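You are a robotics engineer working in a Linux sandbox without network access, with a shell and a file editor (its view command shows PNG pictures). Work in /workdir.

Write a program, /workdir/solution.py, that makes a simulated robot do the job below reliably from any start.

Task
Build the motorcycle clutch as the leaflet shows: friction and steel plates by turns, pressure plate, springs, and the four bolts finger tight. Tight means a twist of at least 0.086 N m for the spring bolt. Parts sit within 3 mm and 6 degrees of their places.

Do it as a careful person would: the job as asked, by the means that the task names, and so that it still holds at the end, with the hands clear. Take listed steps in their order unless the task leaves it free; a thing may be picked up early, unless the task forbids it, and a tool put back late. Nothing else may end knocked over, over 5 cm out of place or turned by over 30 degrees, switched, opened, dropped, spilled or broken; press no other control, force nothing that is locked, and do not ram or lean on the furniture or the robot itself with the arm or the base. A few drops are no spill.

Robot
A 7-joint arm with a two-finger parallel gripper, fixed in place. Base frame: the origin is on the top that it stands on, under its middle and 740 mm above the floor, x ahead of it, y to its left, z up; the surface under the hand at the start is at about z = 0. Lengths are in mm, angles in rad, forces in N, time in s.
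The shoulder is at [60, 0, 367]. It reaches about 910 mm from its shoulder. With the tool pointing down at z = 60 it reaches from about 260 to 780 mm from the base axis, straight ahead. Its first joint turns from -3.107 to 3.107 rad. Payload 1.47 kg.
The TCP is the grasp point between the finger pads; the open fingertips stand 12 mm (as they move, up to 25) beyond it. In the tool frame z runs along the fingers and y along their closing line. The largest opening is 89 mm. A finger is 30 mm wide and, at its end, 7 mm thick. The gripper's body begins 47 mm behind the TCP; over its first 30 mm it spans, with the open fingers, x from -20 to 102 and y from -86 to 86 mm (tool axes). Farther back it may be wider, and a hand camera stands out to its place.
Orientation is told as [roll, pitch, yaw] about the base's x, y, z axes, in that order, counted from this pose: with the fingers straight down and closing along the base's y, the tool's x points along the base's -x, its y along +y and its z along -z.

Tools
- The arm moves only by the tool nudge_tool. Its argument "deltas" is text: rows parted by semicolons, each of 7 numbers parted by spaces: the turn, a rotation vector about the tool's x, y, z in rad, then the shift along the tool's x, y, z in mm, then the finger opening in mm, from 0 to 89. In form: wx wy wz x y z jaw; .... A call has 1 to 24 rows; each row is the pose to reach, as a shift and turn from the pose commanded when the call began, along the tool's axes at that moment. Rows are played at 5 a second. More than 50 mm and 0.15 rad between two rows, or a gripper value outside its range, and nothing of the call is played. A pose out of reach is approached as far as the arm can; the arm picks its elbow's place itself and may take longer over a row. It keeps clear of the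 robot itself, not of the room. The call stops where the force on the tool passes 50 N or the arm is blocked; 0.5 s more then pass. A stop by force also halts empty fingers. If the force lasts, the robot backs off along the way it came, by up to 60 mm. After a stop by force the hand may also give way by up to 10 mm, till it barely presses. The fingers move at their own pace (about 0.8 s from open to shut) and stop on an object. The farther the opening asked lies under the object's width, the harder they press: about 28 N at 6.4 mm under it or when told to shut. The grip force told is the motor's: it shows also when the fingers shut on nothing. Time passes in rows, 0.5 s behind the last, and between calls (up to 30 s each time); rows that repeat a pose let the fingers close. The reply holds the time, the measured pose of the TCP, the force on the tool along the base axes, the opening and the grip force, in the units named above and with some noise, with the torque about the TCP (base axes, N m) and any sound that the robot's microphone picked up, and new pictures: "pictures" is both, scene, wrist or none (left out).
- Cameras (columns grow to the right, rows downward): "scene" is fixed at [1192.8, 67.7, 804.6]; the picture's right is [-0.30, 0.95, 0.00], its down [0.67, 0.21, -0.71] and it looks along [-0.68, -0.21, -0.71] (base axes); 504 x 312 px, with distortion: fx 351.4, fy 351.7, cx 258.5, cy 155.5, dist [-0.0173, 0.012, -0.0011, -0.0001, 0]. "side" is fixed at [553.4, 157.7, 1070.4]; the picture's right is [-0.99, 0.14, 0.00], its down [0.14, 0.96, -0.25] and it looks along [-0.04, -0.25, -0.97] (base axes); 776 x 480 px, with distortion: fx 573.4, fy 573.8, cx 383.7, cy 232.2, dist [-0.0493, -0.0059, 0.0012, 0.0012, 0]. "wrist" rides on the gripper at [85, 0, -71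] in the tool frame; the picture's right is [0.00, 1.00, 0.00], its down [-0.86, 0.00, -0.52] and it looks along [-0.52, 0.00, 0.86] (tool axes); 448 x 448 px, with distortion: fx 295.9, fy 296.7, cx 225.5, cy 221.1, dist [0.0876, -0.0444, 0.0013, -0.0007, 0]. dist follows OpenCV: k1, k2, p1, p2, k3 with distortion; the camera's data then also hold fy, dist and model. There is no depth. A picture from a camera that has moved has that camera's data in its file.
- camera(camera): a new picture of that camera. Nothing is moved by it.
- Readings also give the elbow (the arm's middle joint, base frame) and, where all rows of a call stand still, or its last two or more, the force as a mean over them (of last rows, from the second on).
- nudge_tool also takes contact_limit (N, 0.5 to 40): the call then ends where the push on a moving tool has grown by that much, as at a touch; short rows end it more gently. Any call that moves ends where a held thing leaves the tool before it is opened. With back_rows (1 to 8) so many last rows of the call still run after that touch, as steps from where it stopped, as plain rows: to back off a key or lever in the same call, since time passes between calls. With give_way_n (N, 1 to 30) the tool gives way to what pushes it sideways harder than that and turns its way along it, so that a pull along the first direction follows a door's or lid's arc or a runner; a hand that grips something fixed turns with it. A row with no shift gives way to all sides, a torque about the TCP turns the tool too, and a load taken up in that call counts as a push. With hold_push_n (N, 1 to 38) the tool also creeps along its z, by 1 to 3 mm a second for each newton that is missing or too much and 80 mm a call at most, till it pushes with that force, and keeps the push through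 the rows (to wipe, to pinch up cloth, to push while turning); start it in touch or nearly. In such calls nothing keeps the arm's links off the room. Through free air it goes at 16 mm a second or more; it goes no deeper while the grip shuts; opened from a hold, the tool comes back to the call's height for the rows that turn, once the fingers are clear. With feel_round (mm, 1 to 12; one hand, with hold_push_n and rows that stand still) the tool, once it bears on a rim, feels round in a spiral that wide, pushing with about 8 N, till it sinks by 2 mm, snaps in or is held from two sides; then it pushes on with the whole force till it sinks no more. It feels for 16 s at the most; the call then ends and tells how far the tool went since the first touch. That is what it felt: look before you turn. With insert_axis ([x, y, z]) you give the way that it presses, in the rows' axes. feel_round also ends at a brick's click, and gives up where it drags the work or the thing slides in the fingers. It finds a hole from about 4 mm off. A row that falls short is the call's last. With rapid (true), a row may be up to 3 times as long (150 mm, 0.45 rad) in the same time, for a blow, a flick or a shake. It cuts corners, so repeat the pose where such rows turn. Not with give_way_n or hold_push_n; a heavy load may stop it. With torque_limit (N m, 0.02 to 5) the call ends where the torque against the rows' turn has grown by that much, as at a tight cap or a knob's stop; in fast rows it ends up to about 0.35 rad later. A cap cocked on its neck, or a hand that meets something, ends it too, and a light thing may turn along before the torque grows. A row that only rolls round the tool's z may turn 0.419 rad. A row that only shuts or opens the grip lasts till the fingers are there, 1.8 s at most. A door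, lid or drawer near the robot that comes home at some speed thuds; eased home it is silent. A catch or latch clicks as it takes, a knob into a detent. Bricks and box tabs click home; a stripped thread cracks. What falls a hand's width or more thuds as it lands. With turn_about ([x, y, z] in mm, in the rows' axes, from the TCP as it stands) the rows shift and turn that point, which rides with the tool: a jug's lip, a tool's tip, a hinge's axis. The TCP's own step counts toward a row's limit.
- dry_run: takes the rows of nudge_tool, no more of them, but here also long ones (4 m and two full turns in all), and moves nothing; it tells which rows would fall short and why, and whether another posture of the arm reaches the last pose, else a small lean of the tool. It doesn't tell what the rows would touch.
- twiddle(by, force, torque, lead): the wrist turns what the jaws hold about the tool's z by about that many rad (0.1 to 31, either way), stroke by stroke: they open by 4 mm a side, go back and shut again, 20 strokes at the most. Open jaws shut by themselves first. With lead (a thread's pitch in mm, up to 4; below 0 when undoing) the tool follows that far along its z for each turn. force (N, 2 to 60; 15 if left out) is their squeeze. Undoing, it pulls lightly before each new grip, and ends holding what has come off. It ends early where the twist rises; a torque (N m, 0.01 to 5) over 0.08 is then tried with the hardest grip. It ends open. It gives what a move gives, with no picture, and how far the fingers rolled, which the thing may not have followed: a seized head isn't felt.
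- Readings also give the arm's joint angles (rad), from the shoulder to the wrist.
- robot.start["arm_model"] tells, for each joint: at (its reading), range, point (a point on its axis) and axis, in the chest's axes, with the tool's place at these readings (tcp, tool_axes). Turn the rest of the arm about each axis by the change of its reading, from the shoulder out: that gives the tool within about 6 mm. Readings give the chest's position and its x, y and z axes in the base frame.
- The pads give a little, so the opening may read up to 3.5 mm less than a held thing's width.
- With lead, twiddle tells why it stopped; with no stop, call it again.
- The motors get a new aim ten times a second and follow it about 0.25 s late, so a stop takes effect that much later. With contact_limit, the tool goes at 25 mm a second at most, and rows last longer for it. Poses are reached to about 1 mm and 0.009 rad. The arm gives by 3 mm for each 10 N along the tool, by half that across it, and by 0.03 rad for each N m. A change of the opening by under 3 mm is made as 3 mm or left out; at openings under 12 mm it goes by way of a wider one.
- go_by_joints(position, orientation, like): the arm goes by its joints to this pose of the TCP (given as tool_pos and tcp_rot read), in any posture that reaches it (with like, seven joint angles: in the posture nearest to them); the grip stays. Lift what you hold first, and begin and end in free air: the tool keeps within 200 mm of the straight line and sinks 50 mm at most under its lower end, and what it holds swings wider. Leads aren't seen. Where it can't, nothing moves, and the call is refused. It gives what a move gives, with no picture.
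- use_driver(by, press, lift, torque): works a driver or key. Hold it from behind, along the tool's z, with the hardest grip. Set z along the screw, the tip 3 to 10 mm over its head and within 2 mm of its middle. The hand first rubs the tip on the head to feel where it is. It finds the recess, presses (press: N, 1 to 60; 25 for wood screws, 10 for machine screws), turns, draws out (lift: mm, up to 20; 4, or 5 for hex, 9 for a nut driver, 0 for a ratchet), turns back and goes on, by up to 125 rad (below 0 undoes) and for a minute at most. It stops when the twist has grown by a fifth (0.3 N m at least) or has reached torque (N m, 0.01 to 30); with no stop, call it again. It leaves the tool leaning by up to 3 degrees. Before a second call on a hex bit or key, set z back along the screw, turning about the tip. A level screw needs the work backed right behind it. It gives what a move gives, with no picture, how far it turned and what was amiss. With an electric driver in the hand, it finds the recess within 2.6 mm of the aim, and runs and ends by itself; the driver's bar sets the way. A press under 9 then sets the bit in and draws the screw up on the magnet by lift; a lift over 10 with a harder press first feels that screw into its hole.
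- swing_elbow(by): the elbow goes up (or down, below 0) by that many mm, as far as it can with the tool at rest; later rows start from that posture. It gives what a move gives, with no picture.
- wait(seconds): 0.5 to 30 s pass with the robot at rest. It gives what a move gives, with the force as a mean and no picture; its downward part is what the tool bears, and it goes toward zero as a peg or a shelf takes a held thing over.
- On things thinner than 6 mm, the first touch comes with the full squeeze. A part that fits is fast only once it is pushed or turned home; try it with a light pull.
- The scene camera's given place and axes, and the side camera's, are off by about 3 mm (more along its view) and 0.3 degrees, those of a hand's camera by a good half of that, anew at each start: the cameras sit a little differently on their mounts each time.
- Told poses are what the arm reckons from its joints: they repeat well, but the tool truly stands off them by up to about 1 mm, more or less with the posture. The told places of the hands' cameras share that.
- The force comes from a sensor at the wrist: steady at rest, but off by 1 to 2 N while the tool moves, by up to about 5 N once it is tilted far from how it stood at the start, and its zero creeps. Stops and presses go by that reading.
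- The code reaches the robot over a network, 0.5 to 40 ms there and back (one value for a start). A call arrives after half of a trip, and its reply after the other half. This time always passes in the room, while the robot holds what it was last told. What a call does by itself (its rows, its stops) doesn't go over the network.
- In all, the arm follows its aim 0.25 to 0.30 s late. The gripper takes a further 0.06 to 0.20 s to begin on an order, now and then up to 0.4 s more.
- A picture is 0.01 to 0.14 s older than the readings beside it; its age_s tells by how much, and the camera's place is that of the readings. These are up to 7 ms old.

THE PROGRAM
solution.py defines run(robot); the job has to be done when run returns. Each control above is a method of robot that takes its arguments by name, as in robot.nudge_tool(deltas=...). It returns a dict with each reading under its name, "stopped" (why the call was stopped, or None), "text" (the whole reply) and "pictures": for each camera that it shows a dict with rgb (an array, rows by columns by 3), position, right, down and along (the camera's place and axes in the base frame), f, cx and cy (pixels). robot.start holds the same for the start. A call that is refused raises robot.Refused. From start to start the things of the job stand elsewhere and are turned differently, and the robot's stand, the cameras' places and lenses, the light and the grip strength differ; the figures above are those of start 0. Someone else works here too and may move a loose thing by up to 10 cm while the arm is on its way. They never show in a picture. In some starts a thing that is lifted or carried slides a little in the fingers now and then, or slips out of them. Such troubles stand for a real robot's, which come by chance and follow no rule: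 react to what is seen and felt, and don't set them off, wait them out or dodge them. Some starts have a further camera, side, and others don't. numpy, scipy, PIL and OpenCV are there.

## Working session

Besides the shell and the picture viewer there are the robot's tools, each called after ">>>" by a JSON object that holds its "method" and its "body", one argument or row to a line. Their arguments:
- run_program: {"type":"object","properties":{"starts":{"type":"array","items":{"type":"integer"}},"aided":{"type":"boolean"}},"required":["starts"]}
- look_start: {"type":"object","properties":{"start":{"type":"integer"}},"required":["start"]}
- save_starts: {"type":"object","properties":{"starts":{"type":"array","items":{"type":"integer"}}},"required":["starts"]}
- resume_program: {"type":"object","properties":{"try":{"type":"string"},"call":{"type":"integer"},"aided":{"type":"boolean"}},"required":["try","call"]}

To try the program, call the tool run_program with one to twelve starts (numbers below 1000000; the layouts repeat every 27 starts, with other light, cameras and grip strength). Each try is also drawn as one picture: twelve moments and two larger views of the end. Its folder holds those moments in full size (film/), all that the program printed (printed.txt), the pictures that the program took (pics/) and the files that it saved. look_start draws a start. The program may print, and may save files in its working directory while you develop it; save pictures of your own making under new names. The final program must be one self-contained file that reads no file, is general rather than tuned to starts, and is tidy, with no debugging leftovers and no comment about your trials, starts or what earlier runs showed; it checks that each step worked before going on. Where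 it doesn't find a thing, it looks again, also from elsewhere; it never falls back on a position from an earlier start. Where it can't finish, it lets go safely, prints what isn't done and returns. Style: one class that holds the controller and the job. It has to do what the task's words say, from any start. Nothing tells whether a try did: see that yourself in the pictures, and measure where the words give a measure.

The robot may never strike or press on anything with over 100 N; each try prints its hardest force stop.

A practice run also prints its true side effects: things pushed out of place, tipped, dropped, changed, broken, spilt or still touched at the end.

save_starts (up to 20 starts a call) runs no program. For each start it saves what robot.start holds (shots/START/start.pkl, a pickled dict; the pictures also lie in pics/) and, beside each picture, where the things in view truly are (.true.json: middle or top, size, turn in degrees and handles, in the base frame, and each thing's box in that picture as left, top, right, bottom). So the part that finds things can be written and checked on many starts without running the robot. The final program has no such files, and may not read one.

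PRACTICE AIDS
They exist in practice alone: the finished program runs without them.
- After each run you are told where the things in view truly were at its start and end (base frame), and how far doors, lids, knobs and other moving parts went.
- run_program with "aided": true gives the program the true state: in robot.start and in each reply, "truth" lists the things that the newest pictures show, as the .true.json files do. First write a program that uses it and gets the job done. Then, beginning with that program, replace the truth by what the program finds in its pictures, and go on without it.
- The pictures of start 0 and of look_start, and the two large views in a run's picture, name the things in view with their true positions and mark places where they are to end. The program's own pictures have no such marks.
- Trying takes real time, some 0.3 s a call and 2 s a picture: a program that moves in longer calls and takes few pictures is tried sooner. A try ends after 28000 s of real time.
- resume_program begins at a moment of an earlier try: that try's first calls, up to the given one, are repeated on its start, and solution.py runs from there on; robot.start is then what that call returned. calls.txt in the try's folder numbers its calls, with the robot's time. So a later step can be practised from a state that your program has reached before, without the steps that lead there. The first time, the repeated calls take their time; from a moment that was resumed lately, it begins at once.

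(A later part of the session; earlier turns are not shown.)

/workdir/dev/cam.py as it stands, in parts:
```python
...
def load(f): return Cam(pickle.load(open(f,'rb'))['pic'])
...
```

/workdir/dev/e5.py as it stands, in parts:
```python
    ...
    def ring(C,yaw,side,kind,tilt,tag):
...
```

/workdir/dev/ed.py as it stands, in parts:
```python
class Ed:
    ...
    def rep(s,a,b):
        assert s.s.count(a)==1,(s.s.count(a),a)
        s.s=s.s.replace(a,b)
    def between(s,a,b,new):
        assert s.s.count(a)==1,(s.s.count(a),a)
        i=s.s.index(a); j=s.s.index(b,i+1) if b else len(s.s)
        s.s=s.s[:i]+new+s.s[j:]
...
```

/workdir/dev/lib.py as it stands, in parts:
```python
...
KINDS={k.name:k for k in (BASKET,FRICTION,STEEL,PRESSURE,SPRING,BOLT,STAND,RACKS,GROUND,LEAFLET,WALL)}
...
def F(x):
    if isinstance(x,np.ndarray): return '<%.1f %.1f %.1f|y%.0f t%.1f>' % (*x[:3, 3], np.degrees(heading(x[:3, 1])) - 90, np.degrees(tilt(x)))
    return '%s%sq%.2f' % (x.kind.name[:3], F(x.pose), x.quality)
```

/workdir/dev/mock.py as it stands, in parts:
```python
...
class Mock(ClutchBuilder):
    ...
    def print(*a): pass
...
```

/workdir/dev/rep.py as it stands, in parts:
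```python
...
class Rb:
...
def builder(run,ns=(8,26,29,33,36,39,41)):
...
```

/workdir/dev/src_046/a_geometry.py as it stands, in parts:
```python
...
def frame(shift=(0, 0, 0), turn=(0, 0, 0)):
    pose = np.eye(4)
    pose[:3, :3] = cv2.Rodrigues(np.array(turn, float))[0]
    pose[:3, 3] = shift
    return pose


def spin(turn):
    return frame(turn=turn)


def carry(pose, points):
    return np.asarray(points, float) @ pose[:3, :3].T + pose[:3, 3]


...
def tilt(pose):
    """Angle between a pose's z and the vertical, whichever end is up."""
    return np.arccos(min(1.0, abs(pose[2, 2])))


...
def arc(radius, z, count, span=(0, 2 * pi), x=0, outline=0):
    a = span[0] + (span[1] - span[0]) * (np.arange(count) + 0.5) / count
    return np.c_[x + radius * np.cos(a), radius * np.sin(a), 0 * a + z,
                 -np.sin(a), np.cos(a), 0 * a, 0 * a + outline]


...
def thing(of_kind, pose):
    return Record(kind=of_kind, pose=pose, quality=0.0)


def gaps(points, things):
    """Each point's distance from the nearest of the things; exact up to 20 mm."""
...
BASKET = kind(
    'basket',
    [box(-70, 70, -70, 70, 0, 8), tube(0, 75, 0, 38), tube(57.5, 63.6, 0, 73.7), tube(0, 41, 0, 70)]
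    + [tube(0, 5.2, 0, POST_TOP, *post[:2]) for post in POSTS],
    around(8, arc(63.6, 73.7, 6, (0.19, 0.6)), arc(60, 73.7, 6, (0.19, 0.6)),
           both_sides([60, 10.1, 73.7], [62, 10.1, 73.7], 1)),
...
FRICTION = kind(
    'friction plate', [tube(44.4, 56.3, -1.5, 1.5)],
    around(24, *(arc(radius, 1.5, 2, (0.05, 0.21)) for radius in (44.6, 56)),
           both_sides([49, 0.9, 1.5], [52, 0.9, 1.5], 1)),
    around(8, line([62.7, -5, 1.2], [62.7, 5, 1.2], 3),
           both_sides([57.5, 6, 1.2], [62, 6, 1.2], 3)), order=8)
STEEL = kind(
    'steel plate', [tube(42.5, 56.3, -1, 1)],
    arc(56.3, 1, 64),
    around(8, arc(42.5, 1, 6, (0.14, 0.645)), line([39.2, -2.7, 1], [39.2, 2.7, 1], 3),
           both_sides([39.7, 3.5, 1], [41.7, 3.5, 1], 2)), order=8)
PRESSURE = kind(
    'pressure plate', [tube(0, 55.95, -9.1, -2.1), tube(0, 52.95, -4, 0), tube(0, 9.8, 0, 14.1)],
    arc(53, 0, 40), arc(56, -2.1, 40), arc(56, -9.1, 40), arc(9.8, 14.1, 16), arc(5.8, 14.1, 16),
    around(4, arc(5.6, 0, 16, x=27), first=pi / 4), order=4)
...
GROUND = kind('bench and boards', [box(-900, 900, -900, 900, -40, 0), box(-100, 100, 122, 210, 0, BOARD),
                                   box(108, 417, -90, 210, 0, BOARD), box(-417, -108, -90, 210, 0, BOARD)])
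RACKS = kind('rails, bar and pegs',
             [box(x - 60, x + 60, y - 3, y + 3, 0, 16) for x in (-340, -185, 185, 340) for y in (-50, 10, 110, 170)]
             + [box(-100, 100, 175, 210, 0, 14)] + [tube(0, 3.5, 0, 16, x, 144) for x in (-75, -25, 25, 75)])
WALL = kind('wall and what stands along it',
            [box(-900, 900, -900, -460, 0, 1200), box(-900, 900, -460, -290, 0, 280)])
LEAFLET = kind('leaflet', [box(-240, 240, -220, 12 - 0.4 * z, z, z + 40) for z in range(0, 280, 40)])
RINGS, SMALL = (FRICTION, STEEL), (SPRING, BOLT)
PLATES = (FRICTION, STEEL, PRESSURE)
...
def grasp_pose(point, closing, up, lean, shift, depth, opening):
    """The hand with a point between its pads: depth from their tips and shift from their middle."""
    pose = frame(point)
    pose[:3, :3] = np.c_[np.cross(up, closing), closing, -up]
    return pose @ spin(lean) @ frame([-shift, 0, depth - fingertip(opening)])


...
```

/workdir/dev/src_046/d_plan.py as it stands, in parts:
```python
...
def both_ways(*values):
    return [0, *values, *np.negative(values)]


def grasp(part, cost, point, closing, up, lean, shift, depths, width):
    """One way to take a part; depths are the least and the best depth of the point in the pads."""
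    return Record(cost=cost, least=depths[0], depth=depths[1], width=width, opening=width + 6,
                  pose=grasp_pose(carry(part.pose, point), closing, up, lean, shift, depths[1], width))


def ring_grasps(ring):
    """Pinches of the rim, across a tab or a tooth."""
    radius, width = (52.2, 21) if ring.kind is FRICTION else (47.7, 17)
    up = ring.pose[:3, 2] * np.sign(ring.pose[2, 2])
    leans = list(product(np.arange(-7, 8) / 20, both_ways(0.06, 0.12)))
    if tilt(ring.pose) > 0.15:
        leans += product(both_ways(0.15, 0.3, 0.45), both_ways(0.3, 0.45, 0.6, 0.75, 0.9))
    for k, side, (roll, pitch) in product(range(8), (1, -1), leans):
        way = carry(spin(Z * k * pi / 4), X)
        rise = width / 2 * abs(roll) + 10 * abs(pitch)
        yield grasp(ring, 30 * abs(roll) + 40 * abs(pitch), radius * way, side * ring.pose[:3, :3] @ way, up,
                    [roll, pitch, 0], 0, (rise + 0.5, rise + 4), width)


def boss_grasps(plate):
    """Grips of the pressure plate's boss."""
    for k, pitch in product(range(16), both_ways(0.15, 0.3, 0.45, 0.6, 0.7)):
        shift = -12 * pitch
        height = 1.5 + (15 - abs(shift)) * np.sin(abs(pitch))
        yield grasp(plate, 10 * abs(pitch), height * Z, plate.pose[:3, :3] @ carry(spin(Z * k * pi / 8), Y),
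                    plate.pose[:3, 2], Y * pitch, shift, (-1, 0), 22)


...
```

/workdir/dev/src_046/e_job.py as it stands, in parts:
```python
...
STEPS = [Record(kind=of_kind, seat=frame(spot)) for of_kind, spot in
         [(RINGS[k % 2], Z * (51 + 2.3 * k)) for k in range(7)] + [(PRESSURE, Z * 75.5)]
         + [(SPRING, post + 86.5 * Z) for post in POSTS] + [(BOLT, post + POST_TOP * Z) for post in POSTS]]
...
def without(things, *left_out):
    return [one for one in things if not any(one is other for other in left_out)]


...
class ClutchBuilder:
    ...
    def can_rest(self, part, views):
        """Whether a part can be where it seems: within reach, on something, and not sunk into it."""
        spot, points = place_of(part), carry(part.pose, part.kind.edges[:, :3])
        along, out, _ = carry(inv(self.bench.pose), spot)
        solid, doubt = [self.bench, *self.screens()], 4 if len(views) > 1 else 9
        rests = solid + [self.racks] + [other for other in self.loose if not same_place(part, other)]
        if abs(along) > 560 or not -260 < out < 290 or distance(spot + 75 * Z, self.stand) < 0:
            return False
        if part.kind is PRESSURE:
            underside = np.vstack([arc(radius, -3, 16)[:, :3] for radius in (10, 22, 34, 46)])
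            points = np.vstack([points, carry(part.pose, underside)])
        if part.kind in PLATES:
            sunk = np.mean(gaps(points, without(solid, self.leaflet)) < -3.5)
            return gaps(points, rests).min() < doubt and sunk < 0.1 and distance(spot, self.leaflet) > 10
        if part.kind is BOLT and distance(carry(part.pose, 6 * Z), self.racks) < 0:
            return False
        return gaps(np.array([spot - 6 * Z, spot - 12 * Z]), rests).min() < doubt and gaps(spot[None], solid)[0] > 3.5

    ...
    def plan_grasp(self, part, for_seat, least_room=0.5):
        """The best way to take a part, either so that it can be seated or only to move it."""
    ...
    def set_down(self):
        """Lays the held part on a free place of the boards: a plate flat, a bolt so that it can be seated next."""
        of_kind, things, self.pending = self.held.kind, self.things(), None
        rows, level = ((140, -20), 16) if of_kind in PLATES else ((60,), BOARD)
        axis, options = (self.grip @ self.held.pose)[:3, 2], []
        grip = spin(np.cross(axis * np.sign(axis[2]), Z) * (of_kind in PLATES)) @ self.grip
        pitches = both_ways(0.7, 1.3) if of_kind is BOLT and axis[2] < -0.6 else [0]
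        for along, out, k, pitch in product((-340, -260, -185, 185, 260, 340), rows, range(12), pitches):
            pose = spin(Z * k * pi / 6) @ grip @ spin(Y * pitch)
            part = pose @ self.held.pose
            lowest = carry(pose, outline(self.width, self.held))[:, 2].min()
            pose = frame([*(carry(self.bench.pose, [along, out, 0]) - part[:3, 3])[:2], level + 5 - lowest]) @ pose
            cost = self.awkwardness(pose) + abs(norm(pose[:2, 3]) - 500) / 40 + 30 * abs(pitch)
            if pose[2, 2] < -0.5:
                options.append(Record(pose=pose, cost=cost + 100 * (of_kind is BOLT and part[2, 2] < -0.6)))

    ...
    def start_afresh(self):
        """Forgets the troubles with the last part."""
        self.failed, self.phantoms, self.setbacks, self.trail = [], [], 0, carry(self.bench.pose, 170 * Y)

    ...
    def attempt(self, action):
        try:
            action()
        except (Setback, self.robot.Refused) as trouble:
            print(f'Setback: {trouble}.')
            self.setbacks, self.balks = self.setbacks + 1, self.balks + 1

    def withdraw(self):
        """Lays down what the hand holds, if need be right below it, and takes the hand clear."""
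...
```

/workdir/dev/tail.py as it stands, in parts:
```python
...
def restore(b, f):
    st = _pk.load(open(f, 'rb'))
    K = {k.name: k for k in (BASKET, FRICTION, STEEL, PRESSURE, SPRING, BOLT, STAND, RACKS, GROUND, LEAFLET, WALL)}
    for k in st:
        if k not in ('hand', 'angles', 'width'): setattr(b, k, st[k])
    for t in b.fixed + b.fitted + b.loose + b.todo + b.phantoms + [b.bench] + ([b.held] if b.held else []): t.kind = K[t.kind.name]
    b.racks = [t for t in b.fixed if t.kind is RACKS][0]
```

View /workdir/v/m.png

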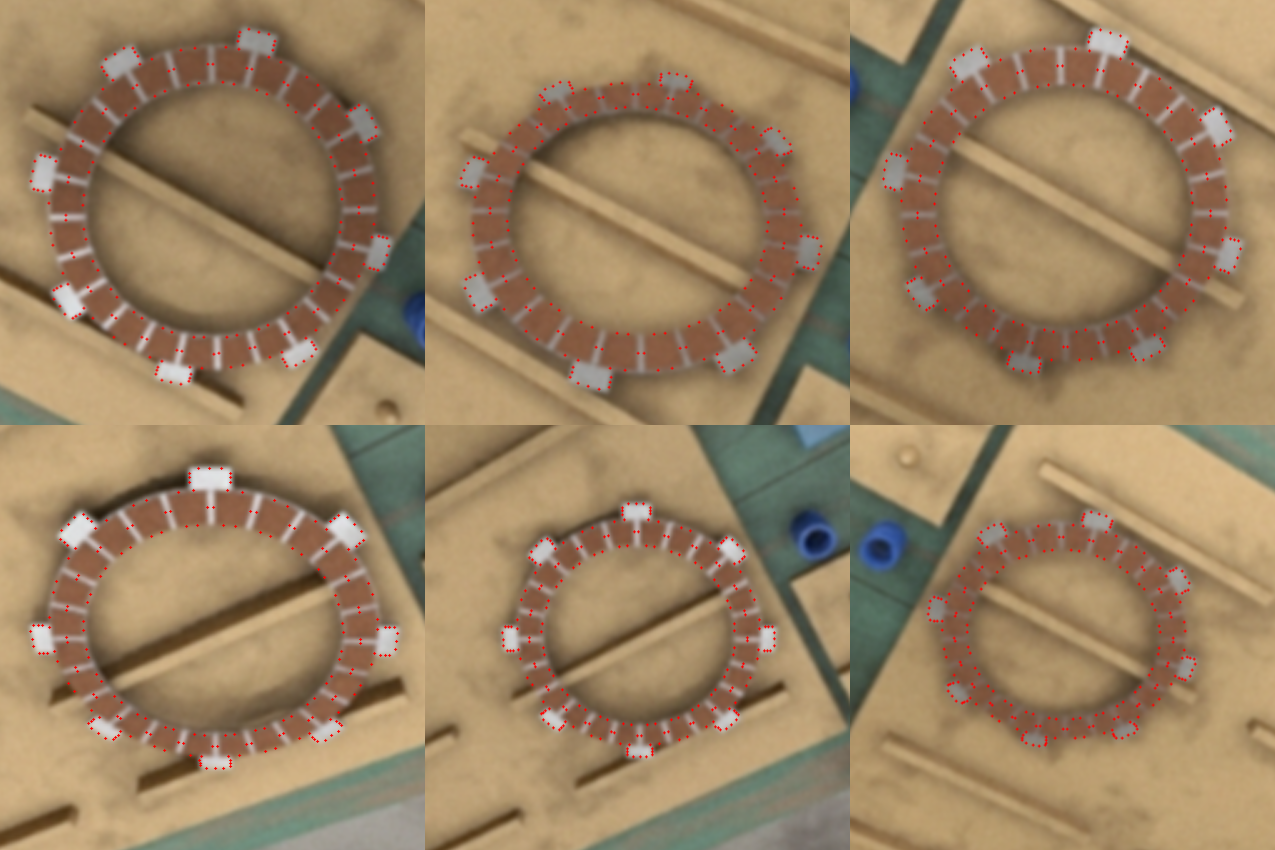

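```bash
cd /workdir; python3 - <<'E'
exec(open('/workdir/dev/ed.py').read())
with Ed('src/e_job.py') as e:
    e.rep('''            sunk = np.mean(gaps(points, without(solid, self.leaflet)) < -3.5)
''','''            doubt += 12 * max(0, part.quality - 0.33)
            sunk = np.mean(gaps(points, without(solid, self.leaflet)) < -3.5)
''')
E
cat > dev/drops.py <<'E'
import sys; A=sys.argv[1:]
exec(open('/workdir/dev/rep.py').read())
from scipy.optimize import linprog
def body(k):
    if k is PRESSURE: return np.vstack([arc(r,-9.1,int(r*1.3)+4)[:,:3] for r in (56,51,46,41,36,31,26,21,16,11,6)]+[arc(56,-2,70)[:,:3],arc(9.8,14,12)[:,:3]])
    h=1.5 if k is FRICTION else 1; i=44.4 if k is FRICTION else 42.5
    p=np.vstack([arc(r,0,90)[:,:3] for r in (i,(i+56.3)/2,56.3)]+[k.edges[(norm(k.edges[:,:2],axis=1)>57)|(norm(k.edges[:,:2],axis=1)<42),:3]*[1,1,0]])
    return p
def drop(k,g):
    W=[thing(BASKET,frame()),thing(GROUND,frame()),thing(RACKS,frame())]; P=body(k); h=0 if k is PRESSURE else 1.2
    r=g.uniform(4,100); a=g.uniform(0,2*pi)
    T=frame([r*np.cos(a),r*np.sin(a),130],np.r_[g.normal(0,.15,2),0])@spin(Z*g.uniform(0,6.3)); mu=g.uniform(.02,.3)
    L=45.
    for it in range(400):
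        pts=carry(T,P); d=gaps(pts,W)-h
        if d.min()>6: T=frame(-Z*(d.min()-3))@T; continue
        m=d<3; q=pts[m]; c=T[:3,3]
        if m.sum()==0: T=frame(-Z*1.5)@T; continue
        n=np.array([gaps(q+.05*e,W)-gaps(q-.05*e,W) for e in np.eye(3)]).T/.1
        J=np.c_[n,np.cross(q-c,n)/L]
        # step = u - v, with a cost for sideways sliding
        cz=np.array([0,0,1,0,0,0.]); w=np.array([mu,mu,0,.003,.003,mu/2])
        res=linprog(np.r_[cz+w,-cz+w],A_ub=-np.c_[J,-J],b_ub=np.maximum(d[m],-.3),bounds=(0,1.0),method='highs')
        if res.x is None: T=frame(Z*.5)@T; continue
        s=res.x[:6]-res.x[6:]
        if abs(s).max()<.03: break
        R=spin(s[3:]/L); T=frame(c+s[:3])@R@frame(-c)@T
    return T
if A:
    g=np.random.default_rng(int(A[0])); out=[]
    for i in range(int(A[1])):
        k=[STEEL,FRICTION,STEEL,FRICTION,PRESSURE][i%5]; T=drop(k,g); out.append((k.name,T))
    pickle.dump(out,open(f'/workdir/dev/drops{A[0]}.pkl','wb'))
    for n,T in out[:25]: print(n[:3],F(T),'r=%.0f'%norm(T[:2,3]))
E
(timeout 550 python3 dev/drops.py 1 100 > /dev/null &) ; time timeout 550 python3 dev/drops.py 0 100
```

```text
ste <-8.1 66.8 51.5|y-82 t63.3> r=67
fri <-10.3 -65.5 53.3|y-73 t56.0> r=66
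ste <85.5 18.1 52.0|y-42 t40.3> r=87
fri <-30.1 15.3 81.3|y-116 t23.4> r=34
pre <-47.0 42.1 84.6|y-109 t34.0> r=63
ste <-54.4 49.5 48.5|y-183 t57.1> r=74
fri <48.7 -35.7 57.1|y-187 t58.8> r=60
ste <-32.8 49.8 70.4|y87 t20.0> r=60
fri <5.4 -11.4 87.3|y-44 t14.2> r=13
pre <23.9 32.8 101.0|y74 t36.8> r=41
ste <14.1 44.9 74.9|y-265 t38.4> r=47
fri <22.0 -8.2 86.8|y-135 t16.1> r=24
ste <47.4 -13.3 72.9|y-21 t52.4> r=49
fri <-77.7 1.2 51.7|y-203 t46.5> r=78
pre <66.7 -29.9 71.6|y-25 t72.9> r=73
ste <3.5 -4.1 74.5|y54 t4.4> r=5
fri <39.3 -80.3 44.9|y-78 t46.7> r=89
ste <-29.7 -7.2 84.3|y14 t18.9> r=31
fri <64.4 13.2 52.7|y-111 t58.1> r=66
pre <86.7 37.6 53.4|y-226 t47.4> r=94
ste <-93.9 -37.7 48.5|y-35 t33.8> r=101
fri <-3.8 15.2 87.3|y-67 t14.3> r=16
ste <-29.8 16.7 84.4|y-16 t26.8> r=34
fri <-45.6 -31.7 67.6|y-204 t36.7> r=56
pre <3.2 -7.3 106.1|y3 t0.0> r=8
real	0m13.315s
user	0m12.786s
sys	0m0.330s
```

```bash
cd /workdir; cat > dev/t73.py <<'E'
import sys; A=sys.argv[1:]
exec(open('/workdir/dev/rep.py').read())
BEN=[frame([510,117,0]),frame([479,-172,0],-Z*pi/4),frame([444,-207,0],-Z*pi/4),frame([444,-136,0],-Z*pi/4)]
def world(i):
    s=ClutchBuilder(Rb()); B=BEN[i%4]; s.basket,s.bench=thing(BASKET,B),thing(GROUND,B); s.leaflet=thing(LEAFLET,B@frame(-150*Y)); s.racks=thing(RACKS,B)
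    s.fixed=[s.stand,s.basket,s.leaflet,thing(WALL,B),s.racks]; s.ready=True; s.start_afresh(); return s,B
if len(A)>1:
  D=pickle.load(open(f'/workdir/dev/drops{A[0]}.pkl','rb')); only=eval(A[2]) if len(A)>2 else range(len(D))
  for i in only:
    n,T=D[i]; s,B=world(i); p=thing(KINDS[n],B@T); s.loose=[p]; s.todo=[st for st in STEPS if st.kind is p.kind][:1]; t=time.time()
    o=s.plan_grasp(p,False); how='ok'
    if not o:
        how='coax' if p.kind in RINGS and norm(T[:2,3])<19 else 'tight' if s.plan_grasp(p,False,-2) else 'NONE'
    print(i,n[:3],F(T),'r=%.0f'%norm(T[:2,3]),how,o and '%.0f w%d'%(o.total,o.width) or '','%.0fs'%(time.time()-t),flush=True)
E
(timeout 570 python3 dev/t73.py 1 x > dev/dB.txt &) ; timeout 570 python3 dev/t73.py 0 x > dev/dA.txt; sleep 5; cat dev/dA.txt dev/dB.txt | grep -c ' ok'; cat dev/dA.txt dev/dB.txt | wc -l; grep -v ' ok' dev/dA.txt dev/dB.txt | cut -c5-
```

```text
187
200
dA.txt:15 ste <3.5 -4.1 74.5|y54 t4.4> r=5 coax  5s
dA.txt:49 pre <31.2 -67.9 70.2|y-25 t75.4> r=75 NONE  1s
dA.txt:58 fri <-22.0 -49.4 69.0|y-38 t35.7> r=54 tight  19s
dA.txt:60 ste <-3.3 -2.8 74.4|y38 t4.3> r=4 coax  5s
dA.txt:80 ste <-64.3 -24.7 50.2|y87 t60.4> r=69 tight  20s
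dA.txt:87 ste <64.5 -8.7 51.5|y-228 t63.3> r=65 tight  14s
dA.txt:96 fri <-9.3 -66.1 51.7|y70 t58.2> r=67 tight  17s
dA.txt:99 pre <-32.6 -67.4 70.2|y-126 t75.1> r=75 NONE  1s
dB.txt:10 ste <33.9 1.2 81.3|y-57 t19.3> r=34 tight  11s
dB.txt:20 ste <35.7 -59.5 52.4|y-213 t59.1> r=69 tight  12s
dB.txt:27 ste <-22.2 -61.2 51.6|y-200 t63.6> r=65 NONE  17s
dB.txt:34 pre <-9.6 -87.1 52.3|y-87 t58.0> r=88 NONE  1s
dB.txt:42 ste <-25.8 -60.6 51.6|y10 t62.7> r=66 tight  14s
```

```bash
cd /workdir; python3 - <<'E'
exec(open('/workdir/dev/ed.py').read())
with Ed('src/d_plan.py') as e:
    e.between('def ring_grasps(ring):','def boss_grasps(plate):','''def ring_grasps(ring):
    """Pinches of the rim, across a tab or a tooth; a ring that leans may be taken with the pads' sides."""
    radius, width = (52.2, 21) if ring.kind is FRICTION else (47.7, 17)
    up = ring.pose[:3, 2] * np.sign(ring.pose[2, 2])
    leans = list(product(np.arange(-7, 8) / 20, both_ways(0.06, 0.12), [0]))
    if tilt(ring.pose) > 0.15:
        leans += product(both_ways(0.15, 0.3, 0.45), both_ways(0.3, 0.45, 0.6, 0.75, 0.9), [0])
        leans += product(both_ways(0.15, 0.3), both_ways(0.2, 0.4), (-11, -7, 7, 11))
    for k, side, (roll, pitch, shift) in product(range(8), (1, -1), leans):
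        way = carry(spin(Z * k * pi / 4), X)
        rise = width / 2 * abs(roll) + 10 * abs(pitch) * (shift * pitch >= 0)
        yield grasp(ring, 30 * abs(roll) + 40 * abs(pitch) + 2 * abs(shift), radius * way,
                    side * ring.pose[:3, :3] @ way, up, [roll, pitch, 0], shift, (rise + 0.5, rise + 4), width)


''')
    e.rep("both_ways(0.15, 0.3, 0.45, 0.6, 0.7)):\n        shift = -12 * pitch","both_ways(0.15, 0.3, 0.45, 0.6, 0.7, 0.85, 1.0)):\n        shift = -12 * pitch")
E
sed -n '/^def ring_grasps/,/^def standing/p' src/d_plan.py; cat dev/ed.py
python3 - <<'E'
exec(open('/workdir/dev/lib.py').read())
# where does the ring's plane cross the pad, for shift*pitch of either sign
for pitch,shift in ((.4,11),(.4,-11),(.4,0)):
    rise=10*abs(pitch)*(shift*pitch>=0)
    T=grasp_pose(0*Z,Y,Z,[0,pitch,0],shift,rise+4,17)
    print(pitch,shift,'pad corners z',carry(T,[[15,0,25.1],[-15,0,25.1]])[:,2],'point in hand',carry(inv(T),0*Z))
E
```

```text
def ring_grasps(ring):
    """Pinches of the rim, across a tab or a tooth; a ring that leans may be taken with the pads' sides."""
    radius, width = (52.2, 21) if ring.kind is FRICTION else (47.7, 17)
    up = ring.pose[:3, 2] * np.sign(ring.pose[2, 2])
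    leans = list(product(np.arange(-7, 8) / 20, both_ways(0.06, 0.12), [0]))
    if tilt(ring.pose) > 0.15:
        leans += product(both_ways(0.15, 0.3, 0.45), both_ways(0.3, 0.45, 0.6, 0.75, 0.9), [0])
        leans += product(both_ways(0.15, 0.3), both_ways(0.2, 0.4), (-11, -7, 7, 11))
    for k, side, (roll, pitch, shift) in product(range(8), (1, -1), leans):
        way = carry(spin(Z * k * pi / 4), X)
        rise = width / 2 * abs(roll) + 10 * abs(pitch) * (shift * pitch >= 0)
        yield grasp(ring, 30 * abs(roll) + 40 * abs(pitch) + 2 * abs(shift), radius * way,
                    side * ring.pose[:3, :3] @ way, up, [roll, pitch, 0], shift, (rise + 0.5, rise + 4), width)


def boss_grasps(plate):
    """Grips of the pressure plate's boss."""
    for k, pitch in product(range(16), both_ways(0.15, 0.3, 0.45, 0.6, 0.7, 0.85, 1.0)):
        shift = -12 * pitch
        height = 1.5 + (15 - abs(shift)) * np.sin(abs(pitch))
        yield grasp(plate, 10 * abs(pitch), height * Z, plate.pose[:3, :3] @ carry(spin(Z * k * pi / 8), Y),
                    plate.pose[:3, 2], Y * pitch, shift, (-1, 0), 22)


def standing_grasps(part):
class Ed:
    def __init__(s,p): s.p='/workdir/'+p; s.s=open(s.p).read()
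    def rep(s,a,b):
        assert s.s.count(a)==1,(s.s.count(a),a)
        s.s=s.s.replace(a,b)
    def between(s,a,b,new):
        assert s.s.count(a)==1,(s.s.count(a),a)
        i=s.s.index(a); j=s.s.index(b,i+1) if b else len(s.s)
        s.s=s.s[:i]+new+s.s[j:]
    def __enter__(s): return s
    def __exit__(s,t,*a):
        if t is None: open(s.p,'w').write(s.s)
0.4 11 pad corners z [ -5.84 -17.52] point in hand [11.    0.   17.07]
0.4 -11 pad corners z [ 6.42 -5.27] point in hand [-11.     0.    21.07]
0.4 0 pad corners z [ -1.55 -13.24] point in hand [ 0.    0.   17.07]
```

```bash
cd /workdir; python3 - <<'E'
exec(open('/workdir/dev/ed.py').read())
with Ed('src/d_plan.py') as e:
    e.rep('''        leans += product(both_ways(0.15, 0.3), both_ways(0.2, 0.4), (-11, -7, 7, 11))
''','''        leans += [(roll, side * pitch, -side * shift) for roll, side, pitch, shift
                  in product(both_ways(0.15, 0.3), (1, -1), (0, 0.2, 0.4), (7, 11))]
''')
    e.rep("10 * abs(pitch) * (shift * pitch >= 0)","(3 if shift else 10) * abs(pitch)")
with Ed('src/e_job.py') as e:
    e.rep('''        axis, options = (self.grip @ self.held.pose)[:3, 2], []
        grip = spin(np.cross(axis * np.sign(axis[2]), Z) * (of_kind in PLATES)) @ self.grip
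''','''        axis, options = (self.grip @ self.held.pose)[:3, 2], []
        righting = np.cross(axis * np.sign(axis[2]), Z) / np.sinc(tilt(self.grip @ self.held.pose) / pi)
        grip = spin(righting * (of_kind in PLATES)) @ self.grip
''')
E
python3 - <<'E'
import pickle,numpy as np
from numpy.linalg import inv
B=np.eye(4); B[:3,3]=[510.1,116.8,0]; T=inv(B)@pickle.load(open('/workdir/dev/p178.pkl','rb'))
pickle.dump([('steel plate',T)]*4+[('friction plate',T)],open('/workdir/dev/drops9.pkl','wb'))
E
(python3 dev/t73.py 1 x '[10,20,27,34,42]' > dev/dB.txt; python3 dev/t73.py 9 x >> dev/dB.txt ) & python3 dev/t73.py 0 x '[49,58,80,87,96,99]'; wait; cat dev/dB.txt
```

```text
49 pre <31.2 -67.9 70.2|y-25 t75.4> r=75 ok 10 w22 1s
58 fri <-22.0 -49.4 69.0|y-38 t35.7> r=54 ok 19 w21 7s
80 ste <-64.3 -24.7 50.2|y87 t60.4> r=69 ok 35 w17 13s
87 ste <64.5 -8.7 51.5|y-228 t63.3> r=65 ok 27 w17 9s
96 fri <-9.3 -66.1 51.7|y70 t58.2> r=67 tight  23s
99 pre <-32.6 -67.4 70.2|y-126 t75.1> r=75 ok 13 w22 1s
10 ste <33.9 1.2 81.3|y-57 t19.3> r=34 ok 27 w17 7s
20 ste <35.7 -59.5 52.4|y-213 t59.1> r=69 ok 41 w17 9s
27 ste <-22.2 -61.2 51.6|y-200 t63.6> r=65 NONE  24s
34 pre <-9.6 -87.1 52.3|y-87 t58.0> r=88 ok 10 w22 1s
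42 ste <-25.8 -60.6 51.6|y10 t62.7> r=66 tight  19s
0 ste <-35.1 34.6 61.9|y-209 t51.5> r=49 ok 28 w17 10s
1 ste <-35.1 34.6 61.9|y-209 t51.5> r=49 ok 27 w17 10s
2 ste <-35.1 34.6 61.9|y-209 t51.5> r=49 ok 28 w17 10s
3 ste <-35.1 34.6 61.9|y-209 t51.5> r=49 ok 27 w17 9s
4 fri <-35.1 34.6 61.9|y-209 t51.5> r=49 ok 22 w21 7s
```

```bash
cd /workdir; tail -n +78 dev/tail.py; ls dev | grep -i hook; sed -n 92,100p runs/046_start178/calls.txt; ls runs/046_start178/film; for f in $(ls dev/*hook* | head -2); do echo "== $f"; cat $f; done
```

```text
    try:
        if _os.path.exists('/workdir/dev/hook.py'): globals()['b'] = b; exec(open('/workdir/dev/hook.py').read(), globals())
        else: b.build()
    except Exception:
        _tb.print_exc(file=_L); _print('CRASH', _tb.format_exc()[-150:])
    _print('fitted', len(b.fitted), 'real', round(_t.time() - _S.t0))
def restore(b, f):
    st = _pk.load(open(f, 'rb'))
    K = {k.name: k for k in (BASKET, FRICTION, STEEL, PRESSURE, SPRING, BOLT, STAND, RACKS, GROUND, LEAFLET, WALL)}
    for k in st:
        if k not in ('hand', 'angles', 'width'): setattr(b, k, st[k])
    for t in b.fixed + b.fitted + b.loose + b.todo + b.phantoms + [b.bench] + ([b.held] if b.held else []): t.kind = K[t.kind.name]
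    b.racks = [t for t in b.fixed if t.kind is RACKS][0]
hook_resume.py
hook_stress.py
92 145.7 s nudge_tool
93 147.3 s nudge_tool
94 148.9 s go_by_joints
95 151.1 s nudge_tool
96 153.5 s nudge_tool
97 154.6 s go_by_joints
98 155.4 s nudge_tool
99 158.8 s go_by_joints
100 159.6 s nudge_tool
00_0s.png
01_37s.png
02_85s.png
03_120s.png
04_210s.png
05_328s.png
06_540s.png
07_754s.png
08_932s.png
09_1103s.png
10_1359s.png
11_1510s.png
== dev/hook_resume.py
import glob
cfg=open('/workdir/dev/resume.txt').read().split()
restore(b,glob.glob('/workdir/runs/%s*/state%s.pkl'%tuple(cfg[:2]))[0])
b.build()
== dev/hook_stress.py
# practice drops: after a pick, carry the part to a chosen place and let it fall; then the program has to recover
import glob
cfg=open('/workdir/dev/resume.txt').read().split()
restore(b,glob.glob('/workdir/runs/%s*/state%s.pkl'%tuple(cfg[:2]))[0])
b.loose=[p for p in b.loose if p.quality<2]
drops=[eval(x) for x in cfg[3:]]; last=len(b.todo)-int(cfg[2])
_place=ClutchBuilder.place
def _drop(self):
    if not drops: return _place(self)
    self.measure_held(self.look()); plan=self.plan_release(self.held,self.width)
    if not plan: return _place(self)
    u,v,z,yaw,*lean=drops.pop(0); self.pending=Record(step=plan.step,tight=False)
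    c=(self.basket.pose@plan.seat)[:3,3]; goal=frame(np.r_[carry(self.bench.pose,[u,v,0])[:2],z])@spin(Z*np.radians(yaw))@frame(-c)@plan.pose
    if lean: p=(goal@self.held.pose)[:3,3]; goal=frame(p)@spin(goal[:3,1]*np.radians(lean[0]))@frame(-p)@goal
    self.travel(goal); log('DROP',u,v,z,yaw); self.setbacks=0; globals()['_dropped']=1
    self.opening=self.width+8; held=self.held; self.held=None; self.nudge([np.zeros(6)]*5); self.held=held; self.opening=0
    self.nudge([np.zeros(6)]*5)
    raise Setback('still held?')
ClutchBuilder.place=_drop
_adv=ClutchBuilder.advance
def _adv2(self):
    if len(self.todo)<=last and not drops: self.todo=[]; return
    if not self.held and _S.truth:
        k=self.todo[0].kind.name; globals().get('_dropped') and log('TRUTH',[(t['centre'],t['tilt']) for t in _S.truth if k in t['name']]); globals()['_dropped']=0
    return _adv(self)
ClutchBuilder.advance=_adv2
b.build()
```

```bash
cd /workdir; cat > dev/t74.py <<'E'
exec(open('/workdir/dev/rep.py').read())
s=builder('046_start178'); s.fitted=[thing(FRICTION,s.basket.pose@STEPS[0].seat)]; s.todo=s.todo[1:2]; s.trail=np.r_[490,140,100.]
del s.pv
pickle.dump({k:v for k,v in vars(s).items() if k!='robot'},open('/workdir/runs/046_start178/state98.pkl','wb'))
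E
python3 dev/t74.py; echo "046_start178 98" > dev/resume.txt; cp dev/hook_resume.py dev/hook.py; dev/mk
```

```text
(no output)
```

>>> {"method": "resume_program", "body": {
  "try": "046_start178",
  "call": 98,
  "aided": true
}}

```text
start 178: the program ran to its end; ended at 690 s after 266 calls; force stops 0; side effects: none; picture: runs/047_start178/film.png
truly, at the start (base frame, mm): friction plate middle [695.0, 257.0, 18.0], turned -180.0 degrees; steel plate middle [325.0, 257.0, 17.0], turned -180.0 degrees; friction plate middle [695.0, 97.0, 18.0], turned -180.0 degrees; steel plate middle [327.0, 97.0, 17.0], turned 179.0 degrees; friction plate middle [850.0, 257.0, 18.0], turned -180.0 degrees; steel plate middle [184.0, 256.0, 17.0], turned -177.0 degrees; friction plate middle [850.0, 97.0, 18.0], turned -180.0 degrees; pressure plate middle [185.0, 100.0, 18.0], turned -178.0 degrees; clutch spring middle [578.0, 204.0, 11.0], turned -69.0 degrees; clutch spring middle [568.0, 241.0, 17.0], turned 103.0 degrees; clutch spring middle [469.0, 270.0, 17.0], turned 61.0 degrees; clutch spring middle [417.0, 249.0, 17.0], turned 14.0 degrees; spring bolt middle [585.0, 309.0, 14.0], turned -180.0 degrees; spring bolt middle [546.0, 340.0, 11.0], turned -58.0 degrees; spring bolt middle [485.0, 309.0, 14.0], turned -180.0 degrees; spring bolt middle [348.0, 355.0, 11.0], turned 115.0 degrees
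truly, at the end (base frame, mm): friction plate middle [510.0, 117.0, 51.0], turned 90.0 degrees; steel plate middle [459.0, 146.0, 69.0], turned 126.0 degrees; friction plate middle [695.0, 97.0, 18.0], turned -180.0 degrees; steel plate middle [514.0, 115.0, 79.0], turned 86.0 degrees; friction plate middle [850.0, 257.0, 18.0], turned -180.0 degrees; steel plate middle [515.0, 113.0, 80.0], turned 87.0 degrees; friction plate middle [850.0, 97.0, 18.0], turned -180.0 degrees; pressure plate middle [185.0, 100.0, 18.0], turned -178.0 degrees; clutch spring middle [578.0, 204.0, 11.0], turned -69.0 degrees; clutch spring middle [568.0, 241.0, 17.0], turned 103.0 degrees; clutch spring middle [469.0, 270.0, 17.0], turned 61.0 degrees; clutch spring middle [417.0, 249.0, 17.0], turned 14.0 degrees; spring bolt middle [585.0, 309.0, 14.0], turned -180.0 degrees; spring bolt middle [546.0, 340.0, 11.0], turned -58.0 degrees; spring bolt middle [485.0, 309.0, 14.0], turned -180.0 degrees; spring bolt middle [348.0, 355.0, 11.0], turned 115.0 degrees
Setback: the steel plate is not in its seat.
Setback: the steel plate is not in its seat.
Setback: the steel plate slipped out of the fingers.
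Setback: the steel plate slipped out of the fingers.
Setback: the steel plate slipped out of the fingers.
A spot is left out of the search: a move fell short: None.
Setback: the steel plate slipped out of the fingers.
Setback: the steel plate is not in its seat.
Setback: the steel plate slipped out of the fingers.
Setback: the steel plate is not in its seat.
Setback: the steel plate slipped out of the fingers.
Setback: the steel plate slipped out of the fingers.
Setback: the steel plate is not in its seat.
Not fitted: steel plate
fitted 1 real 651
```

```bash
cd /workdir; dev/lg 047 200 | head -70
```

```text
   0     0  ===== steel plate 1
   4   161  search_for  [ste<328.0 97.5 16.8|y-2 t0.5>q0.53 ste<183.6 257.7 15.0|y3 t0.8>q0.48] (4s)
   6   168  inspect ste<327.6 96.9 18.0|y-2 t0.2>q0.66  
   6   168  plan_grasp {cost=1.25 least=0.50 depth=4.00 width=17 opening=23 pose=<375.3 95.6 39.0|y-92 t0.2> touch=False total=4.52}  
  17   187  pick  [17.20 ste<0.4 -47.7 21.3|y-90 t0.3>q0.00 [ 0.3  0.3  0.   2.7 -0.   0.1 -1.2]] 
  18   188    measure_held ste<328.1 97.9 33.4|y-1 t0.3>q0.57 [ste<0.7 -47.1 21.4|y-90 t0.4>q0.57 17.20 v6 true-est [-0.1 -0.9 -1.4] tilt 0] 
  18   188    plan_release {cost=0.23 step=step seat=<0.0 0.0 53.3|y-90 t0.0> pose=<509.3 69.7 74.8|y-180 t0.4> above=44.70 rise=35.70 over=<509.3 69.7 141.5|y-180 t0.4> total=6.43}  
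  23   194    measure_held ste<510.0 117.2 119.8|y-90 t0.0>q0.60 [ste<0.8 -47.6 21.7|y-90 t0.2>q0.60 17.20 v7 true-est [-1.   0.8 -0.8] tilt 0] 
  25   196    measure_held ste<510.2 117.3 103.2|y-90 t0.0>q0.61 [ste<1.0 -47.5 21.5|y-90 t0.2>q0.61 17.20 v8 true-est [-0.2  0.7 -1.2] tilt 0] 
  30   202  place  [<509.4 69.7 142.5|y-180 t0.2> 0 [ 0.1  0.3  0.   2.3 -0.   0.6  0.2]] 
  36   212  sight_fitted ste<509.4 116.4 65.5|y-1 t2.1>q0.31 v10 
  36   212  PRINT Setback: the steel plate is not in its seat.
  36   212  ===== steel plate 1
  40   221  inspect   
  42   227  inspect ste<183.6 255.1 18.7|y3 t0.5>q0.65  
  42   227  plan_grasp {cost=0.64 least=0.50 depth=4.00 width=17 opening=23 pose=<231.4 257.8 39.4|y-87 t0.5> touch=False total=3.91}  
  55   246  pick  [17.20 ste<0.1 -47.7 21.0|y-90 t0.3>q0.00 [ 1.   0.3  0.   2.8 -0.1  0.1 -0.6]] 
  56   247    measure_held ste<184.4 256.5 33.5|y3 t0.2>q0.57 [ste<0.1 -47.4 20.5|y-90 t0.3>q0.57 17.20 v16 true-est [-0.4 -0.5 -1.5] tilt 0] 
  56   247    plan_release {cost=0.24 step=step seat=<0.0 0.0 53.3|y-90 t0.0> pose=<509.9 69.3 73.6|y-180 t0.3> above=44.70 rise=37.20 over=<509.9 69.3 140.3|y-180 t0.3> total=6.33}  
  61   254    measure_held ste<510.8 116.9 120.2|y-90 t0.7>q0.60 [ste<0.3 -47.6 21.1|y-90 t0.8>q0.60 17.20 v17 true-est [-0.8  0.1 -1.2] tilt 1] 
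  63   256    measure_held ste<509.4 116.6 102.7|y-90 t0.1>q0.60 [ste<0.2 -47.8 21.2|y-90 t0.8>q0.60 17.20 v18 true-est [-0.4  0.4 -0.7] tilt 0] 
  71   265  place  [<509.2 68.3 142.7|y-180 t1.0> 0 [0.1 0.3 0.  2.3 0.  0.6 0.1]] 
  77   274  sight_fitted ste<509.9 117.0 65.8|y-1 t1.1>q0.31 v20 
  77   274  PRINT Setback: the steel plate is not in its seat.
  77   274  ===== steel plate 1
  81   283  inspect   
  85   292  search_for  [ste<470.2 158.1 59.5|y-242 t31.2>q0.44] (9s)
  89   308  inspect ste<469.8 157.8 59.9|y-242 t31.4>q0.51  
  89   308  plan_grasp {cost=0.10 least=0.50 depth=4.00 width=17 opening=23 pose=<446.6 204.2 54.5|y-158 t31.4> touch=False total=5.03}  
  99   326    * nudge_tool stopped in row 2: the held thing left the tool; the commande [445.2, 206.5, 70.6] F [0.2, -0.2, 0.2] w 0.0 
  99   326  pick RAISED Setback('the steel plate slipped out of the fingers')
  99   326  PRINT Setback: the steel plate slipped out of the fingers.
  99   326  ===== steel plate 1
 107   338  search_for  [ste<470.3 154.5 58.4|y-207 t38.8>q0.37] (9s)
 111   356  inspect ste<470.1 154.6 59.1|y-206 t38.6>q0.57  
 111   356  plan_grasp {cost=2.37 least=0.93 depth=4.42 width=17 opening=23 pose=<422.5 174.5 47.5|y-104 t41.2> touch=False total=11.14}  (4s)
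 123   379  pick  [12.80 ste<0.2 47.6 22.9|y-270 t2.9>q0.00 [ 0.9  0.5 -0.1  2.4 -1.3  0.7  0.8]] 
 124   380    * nudge_tool stopped in row 1: the held thing left the tool; the commande [420.7, 176.1, 64.0] F [0.0, -0.3, 0.0] w 0.0 
 124   380  place RAISED Setback('the steel plate slipped out of the fingers')
 124   380  PRINT Setback: the steel plate slipped out of the fingers.
 124   380  ===== steel plate 1
 132   393  search_for  [ste<475.5 157.7 57.9|y-239 t40.0>q0.41] (14s)
 136   414  inspect ste<474.9 158.0 58.1|y-239 t39.9>q0.52  
 136   414  plan_grasp {cost=10.08 least=3.05 depth=6.55 width=17 opening=23 pose=<487.4 212.6 57.6|y-216 t49.1> touch=False total=18.29}  (8s)
 146   439  pick  [15.90 ste<0.4 45.6 32.0|y46 t17.5>q0.00 [ 0.9  0.7 -0.2  1.9 -0.8  1.   1.9]] 
 146   439  draw_in  <487.3 213.8 74.1|y-216 t49.3> 
 147   439    measure_held ste<476.6 158.7 70.5|y-241 t32.4>q0.27 [ste<-0.7 42.9 36.4|y50 t25.5>q0.27 15.90 v41 true-est [-0.6 -0.7 -2.5] tilt 30] 
 147   439    plan_release   
 148   441    set_down RAISED Setback('the steel plate slipped out of the fingers')
 148   441  place RAISED Setback('the steel plate slipped out of the fingers')
 148   441  PRINT Setback: the steel plate slipped out of the fingers.
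 148   441  ===== steel plate 1
 150   445    PRINT A spot is left out of the search: a move fell short: None.
 156   454  search_for  [ste<469.0 152.9 58.8|y-247 t37.7>q0.45] (12s)
 160   470  inspect ste<468.4 152.6 58.7|y-247 t37.8>q0.60  
 160   470  plan_grasp {cost=1.58 least=0.50 depth=4.00 width=17 opening=23 pose=<417.1 144.4 63.1|y-67 t37.8> touch=False total=11.68}  (6s)
 170   492  pick  [17.20 ste<-0.1 47.7 21.2|y-180 t0.3>q0.00 [ 0.7  0.4 -0.1  2.5 -1.3  0.6 -0.1]] 
 171   493    measure_held ste<469.4 153.4 72.7|y-249 t33.0>q0.54 [ste<0.1 48.5 23.6|y-180 t5.0>q0.54 17.20 v48 true-est [ 0.6 -0.4 -0.7] tilt 33] 
 171   493    plan_release {cost=0.54 step=step seat=<0.0 0.0 53.3|y0 t0.0> pose=<511.8 166.7 73.8|y-180 t5.0> above=44.70 rise=28.20 over=<511.8 166.7 140.5|y-180 t5.0> total=4.24}  
 172   494  place RAISED Setback('the steel plate slipped out of the fingers')
 172   494  PRINT Setback: the steel plate slipped out of the fingers.
 178   507  sight_fitted ste<509.9 116.8 64.3|y-1 t3.3>q0.34 v50 
 178   507  PRINT Setback: the steel plate is not in its seat.
 178   507  ===== steel plate 1
 182   513  inspect   
 186   521  search_for  [ste<465.3 157.7 69.0|y5 t4.2>q0.49] (8s)
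 190   538  inspect ste<464.9 157.2 70.4|y4 t5.8>q0.53  
 190   538  plan_grasp {cost=0.38 least=0.50 depth=4.00 width=17 opening=23 pose=<427.8 190.1 86.8|y-131 t5.8> touch=False total=3.80}  
 201   556  pick  [17.20 ste<-0.2 47.7 21.0|y-135 t0.1>q0.00 [ 0.5  0.3 -0.   2.4 -0.2  0.4 -0.1]] 
 202   557    measure_held ste<466.4 157.3 86.5|y7 t11.8>q0.36 [ste<-0.7 49.8 21.7|y-138 t7.2>q0.36 17.20 v59 true-est [-1.4  0.7 -5.5] tilt 2] 
```

```bash
cd /workdir; for k in ste fri pre spr bol; do cat runs/04[0-5]*/log.txt | grep "sight_fitted $k" | grep -o 'q0\.[0-9]*' | cut -c2- | sort -n | awk -v k=$k '{a[NR]=$1} END{print k,NR,"min",a[1],a[2],a[3],a[5],a[10],"med",a[int(NR/2)],"max",a[NR]}'; done; grep -H "sight_fitted [sfp][tr][ei]" runs/04[0-5]*/log.txt | grep 'q0\.[23]' | cut -c6-120 | head -30
sed -i 's/s.todo=s.todo\[1:2\];/s.todo=s.todo[1:];/' dev/t74.py; python3 dev/t74.py; cat > dev/hook.py <<'E'
import glob
cfg=open('/workdir/dev/resume.txt').read().split()
restore(b,glob.glob('/workdir/runs/%s*/state%s.pkl'%tuple(cfg[:2]))[0])
n=len(b.fitted)
while len(b.fitted)==n and b.setbacks<8: b.attempt(b.advance)
b.withdraw()
E
```

```text
ste 215 min 0.32 0.33 0.33 0.34 0.36 med 0.45 max 0.55
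fri 281 min 0.39 0.51 0.52 0.53 0.54 med 0.61 max 0.69
pre 66 min 0.51 0.52 0.52 0.53 0.53 med 0.59 max 0.67
spr 260 min 0.48 0.49 0.49 0.49 0.50 med 0.51 max 0.54
bol 519 min 0.28 0.29 0.30 0.31 0.32 med 0.39 max 0.45
040_start101/log.txt: 107   157  sight_fitted ste<479.1 -100.9 54.0|y-224 t0.6>q0.39 v27 
040_start103/log.txt:  97   146  sight_fitted ste<511.0 17.1 54.7|y-0 t0.6>q0.38 v27 
040_start104/log.txt: 103   153  sight_fitted ste<511.2 116.4 54.0|y0 t0.6>q0.39 v27 
040_start107/log.txt:  93   143  sight_fitted ste<508.8 116.8 54.4|y-0 t0.8>q0.36 v27 
040_start112/log.txt:  65   108  sight_fitted fri<510.2 116.2 53.8|y-14 t1.9>q0.39 v21 
040_start112/log.txt:  95   152  sight_fitted ste<510.0 116.1 56.6|y4 t3.7>q0.36 v29 
040_start75/log.txt: 105   153  sight_fitted ste<509.0 117.1 53.4|y-0 t0.7>q0.39 v28 
040_start75/log.txt: 170   240  sight_fitted ste<509.0 117.8 58.3|y-2 t1.8>q0.39 v42 
040_start76/log.txt: 108   157  sight_fitted ste<511.3 17.7 54.4|y0 t0.5>q0.37 v27 
040_start86/log.txt: 101   154  sight_fitted ste<443.9 -208.2 54.1|y-224 t0.3>q0.35 v27 
040_start91/log.txt:  91   145  sight_fitted ste<444.0 -206.0 53.8|y-224 t1.1>q0.38 v27 
040_start92/log.txt: 100   151  sight_fitted ste<509.8 116.8 56.5|y-1 t4.9>q0.36 v28 
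041_start113/log.txt: 104   157  sight_fitted ste<443.4 -207.0 54.0|y-225 t0.0>q0.39 v28 
041_start114/log.txt:  97   145  sight_fitted ste<511.0 118.4 54.2|y0 t0.0>q0.38 v28 
041_start116/log.txt:  96   148  sight_fitted ste<540.6 133.4 54.5|y0 t0.0>q0.37 v28 
041_start116/log.txt: 158   227  sight_fitted ste<540.9 134.1 59.5|y0 t0.0>q0.39 v42 
041_start117/log.txt: 106   160  sight_fitted ste<480.0 -172.2 54.6|y-225 t0.0>q0.38 v30 
041_start117/log.txt: 171   248  sight_fitted ste<478.9 -171.8 58.2|y-226 t0.0>q0.38 v44 
041_start118/log.txt:  93   153  sight_fitted ste<442.9 -207.0 54.2|y-225 t0.0>q0.33 v28 
041_start86/log.txt: 157   235  sight_fitted ste<443.6 -208.8 59.6|y-225 t0.0>q0.39 v42 
041_start91/log.txt:  94   147  sight_fitted ste<445.2 -206.3 54.5|y-225 t0.0>q0.32 v28 
041_start92/log.txt: 141   287  sight_fitted ste<510.9 115.8 55.7|y-0 t0.0>q0.37 v46 
042_start113/log.txt: 101   153  sight_fitted ste<443.7 -207.6 54.1|y-226 t0.0>q0.36 v28 
042_start121/log.txt:  94   147  sight_fitted ste<510.7 117.6 54.4|y-0 t0.0>q0.39 v28 
042_start123/log.txt: 167   246  sight_fitted ste<509.1 117.7 57.1|y-0 t0.0>q0.39 v42 
042_start127/log.txt: 107   166  sight_fitted ste<479.8 -171.7 54.1|y-225 t0.0>q0.39 v28 
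042_start129/log.txt:  97   154  sight_fitted ste<510.3 117.8 54.3|y1 t0.0>q0.39 v28 
043_start131/log.txt: 104   151  sight_fitted ste<509.2 117.3 53.5|y1 t0.0>q0.38 v28 
043_start132/log.txt:  99   147  sight_fitted ste<479.2 -172.4 54.5|y-225 t0.0>q0.33 v28 
043_start133/log.txt:  97   148  sight_fitted ste<510.2 17.7 54.2|y-1 t0.0>q0.38 v28 
```

>>> {"method": "resume_program", "body": {
  "try": "046_start178",
  "call": 98,
  "aided": true
}}

```text
start 178: the program ran to its end; ended at 1778 s after 489 calls; force stops 0; side effects: none; picture: runs/048_start178/film.png
truly, at the start (base frame, mm): friction plate middle [695.0, 257.0, 18.0], turned -180.0 degrees; steel plate middle [325.0, 257.0, 17.0], turned -180.0 degrees; friction plate middle [695.0, 97.0, 18.0], turned -180.0 degrees; steel plate middle [327.0, 97.0, 17.0], turned 179.0 degrees; friction plate middle [850.0, 257.0, 18.0], turned -180.0 degrees; steel plate middle [184.0, 256.0, 17.0], turned -177.0 degrees; friction plate middle [850.0, 97.0, 18.0], turned -180.0 degrees; pressure plate middle [185.0, 100.0, 18.0], turned -178.0 degrees; clutch spring middle [578.0, 204.0, 11.0], turned -69.0 degrees; clutch spring middle [568.0, 241.0, 17.0], turned 103.0 degrees; clutch spring middle [469.0, 270.0, 17.0], turned 61.0 degrees; clutch spring middle [417.0, 249.0, 17.0], turned 14.0 degrees; spring bolt middle [585.0, 309.0, 14.0], turned -180.0 degrees; spring bolt middle [546.0, 340.0, 11.0], turned -58.0 degrees; spring bolt middle [485.0, 309.0, 14.0], turned -180.0 degrees; spring bolt middle [348.0, 355.0, 11.0], turned 115.0 degrees
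truly, at the end (base frame, mm): friction plate middle [510.0, 117.0, 51.0], turned 90.0 degrees; steel plate middle [468.0, 162.0, 62.0], turned 118.0 degrees; friction plate middle [695.0, 97.0, 18.0], turned -180.0 degrees; steel plate middle [511.0, 116.0, 72.0], turned 88.0 degrees; friction plate middle [850.0, 257.0, 18.0], turned -180.0 degrees; steel plate middle [512.0, 114.0, 73.0], turned 89.0 degrees; friction plate middle [850.0, 97.0, 18.0], turned -180.0 degrees; pressure plate middle [185.0, 100.0, 18.0], turned -178.0 degrees; clutch spring middle [578.0, 204.0, 11.0], turned -69.0 degrees; clutch spring middle [568.0, 241.0, 17.0], turned 103.0 degrees; clutch spring middle [469.0, 270.0, 17.0], turned 61.0 degrees; clutch spring middle [417.0, 249.0, 17.0], turned 14.0 degrees; spring bolt middle [585.0, 309.0, 14.0], turned -180.0 degrees; spring bolt middle [546.0, 340.0, 11.0], turned -58.0 degrees; spring bolt middle [485.0, 309.0, 14.0], turned -180.0 degrees; spring bolt middle [348.0, 355.0, 11.0], turned 115.0 degrees
Setback: the steel plate is not in its seat.
Setback: the steel plate is not in its seat.
Setback: the steel plate slipped out of the fingers.
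Setback: a move fell short: None.
Setback: the steel plate is not in its seat.
Setback: the steel plate slipped out of the fingers.
Setback: a move fell short: None.
Setback: the steel plate is not in its seat.
fitted 1 real 1800
```

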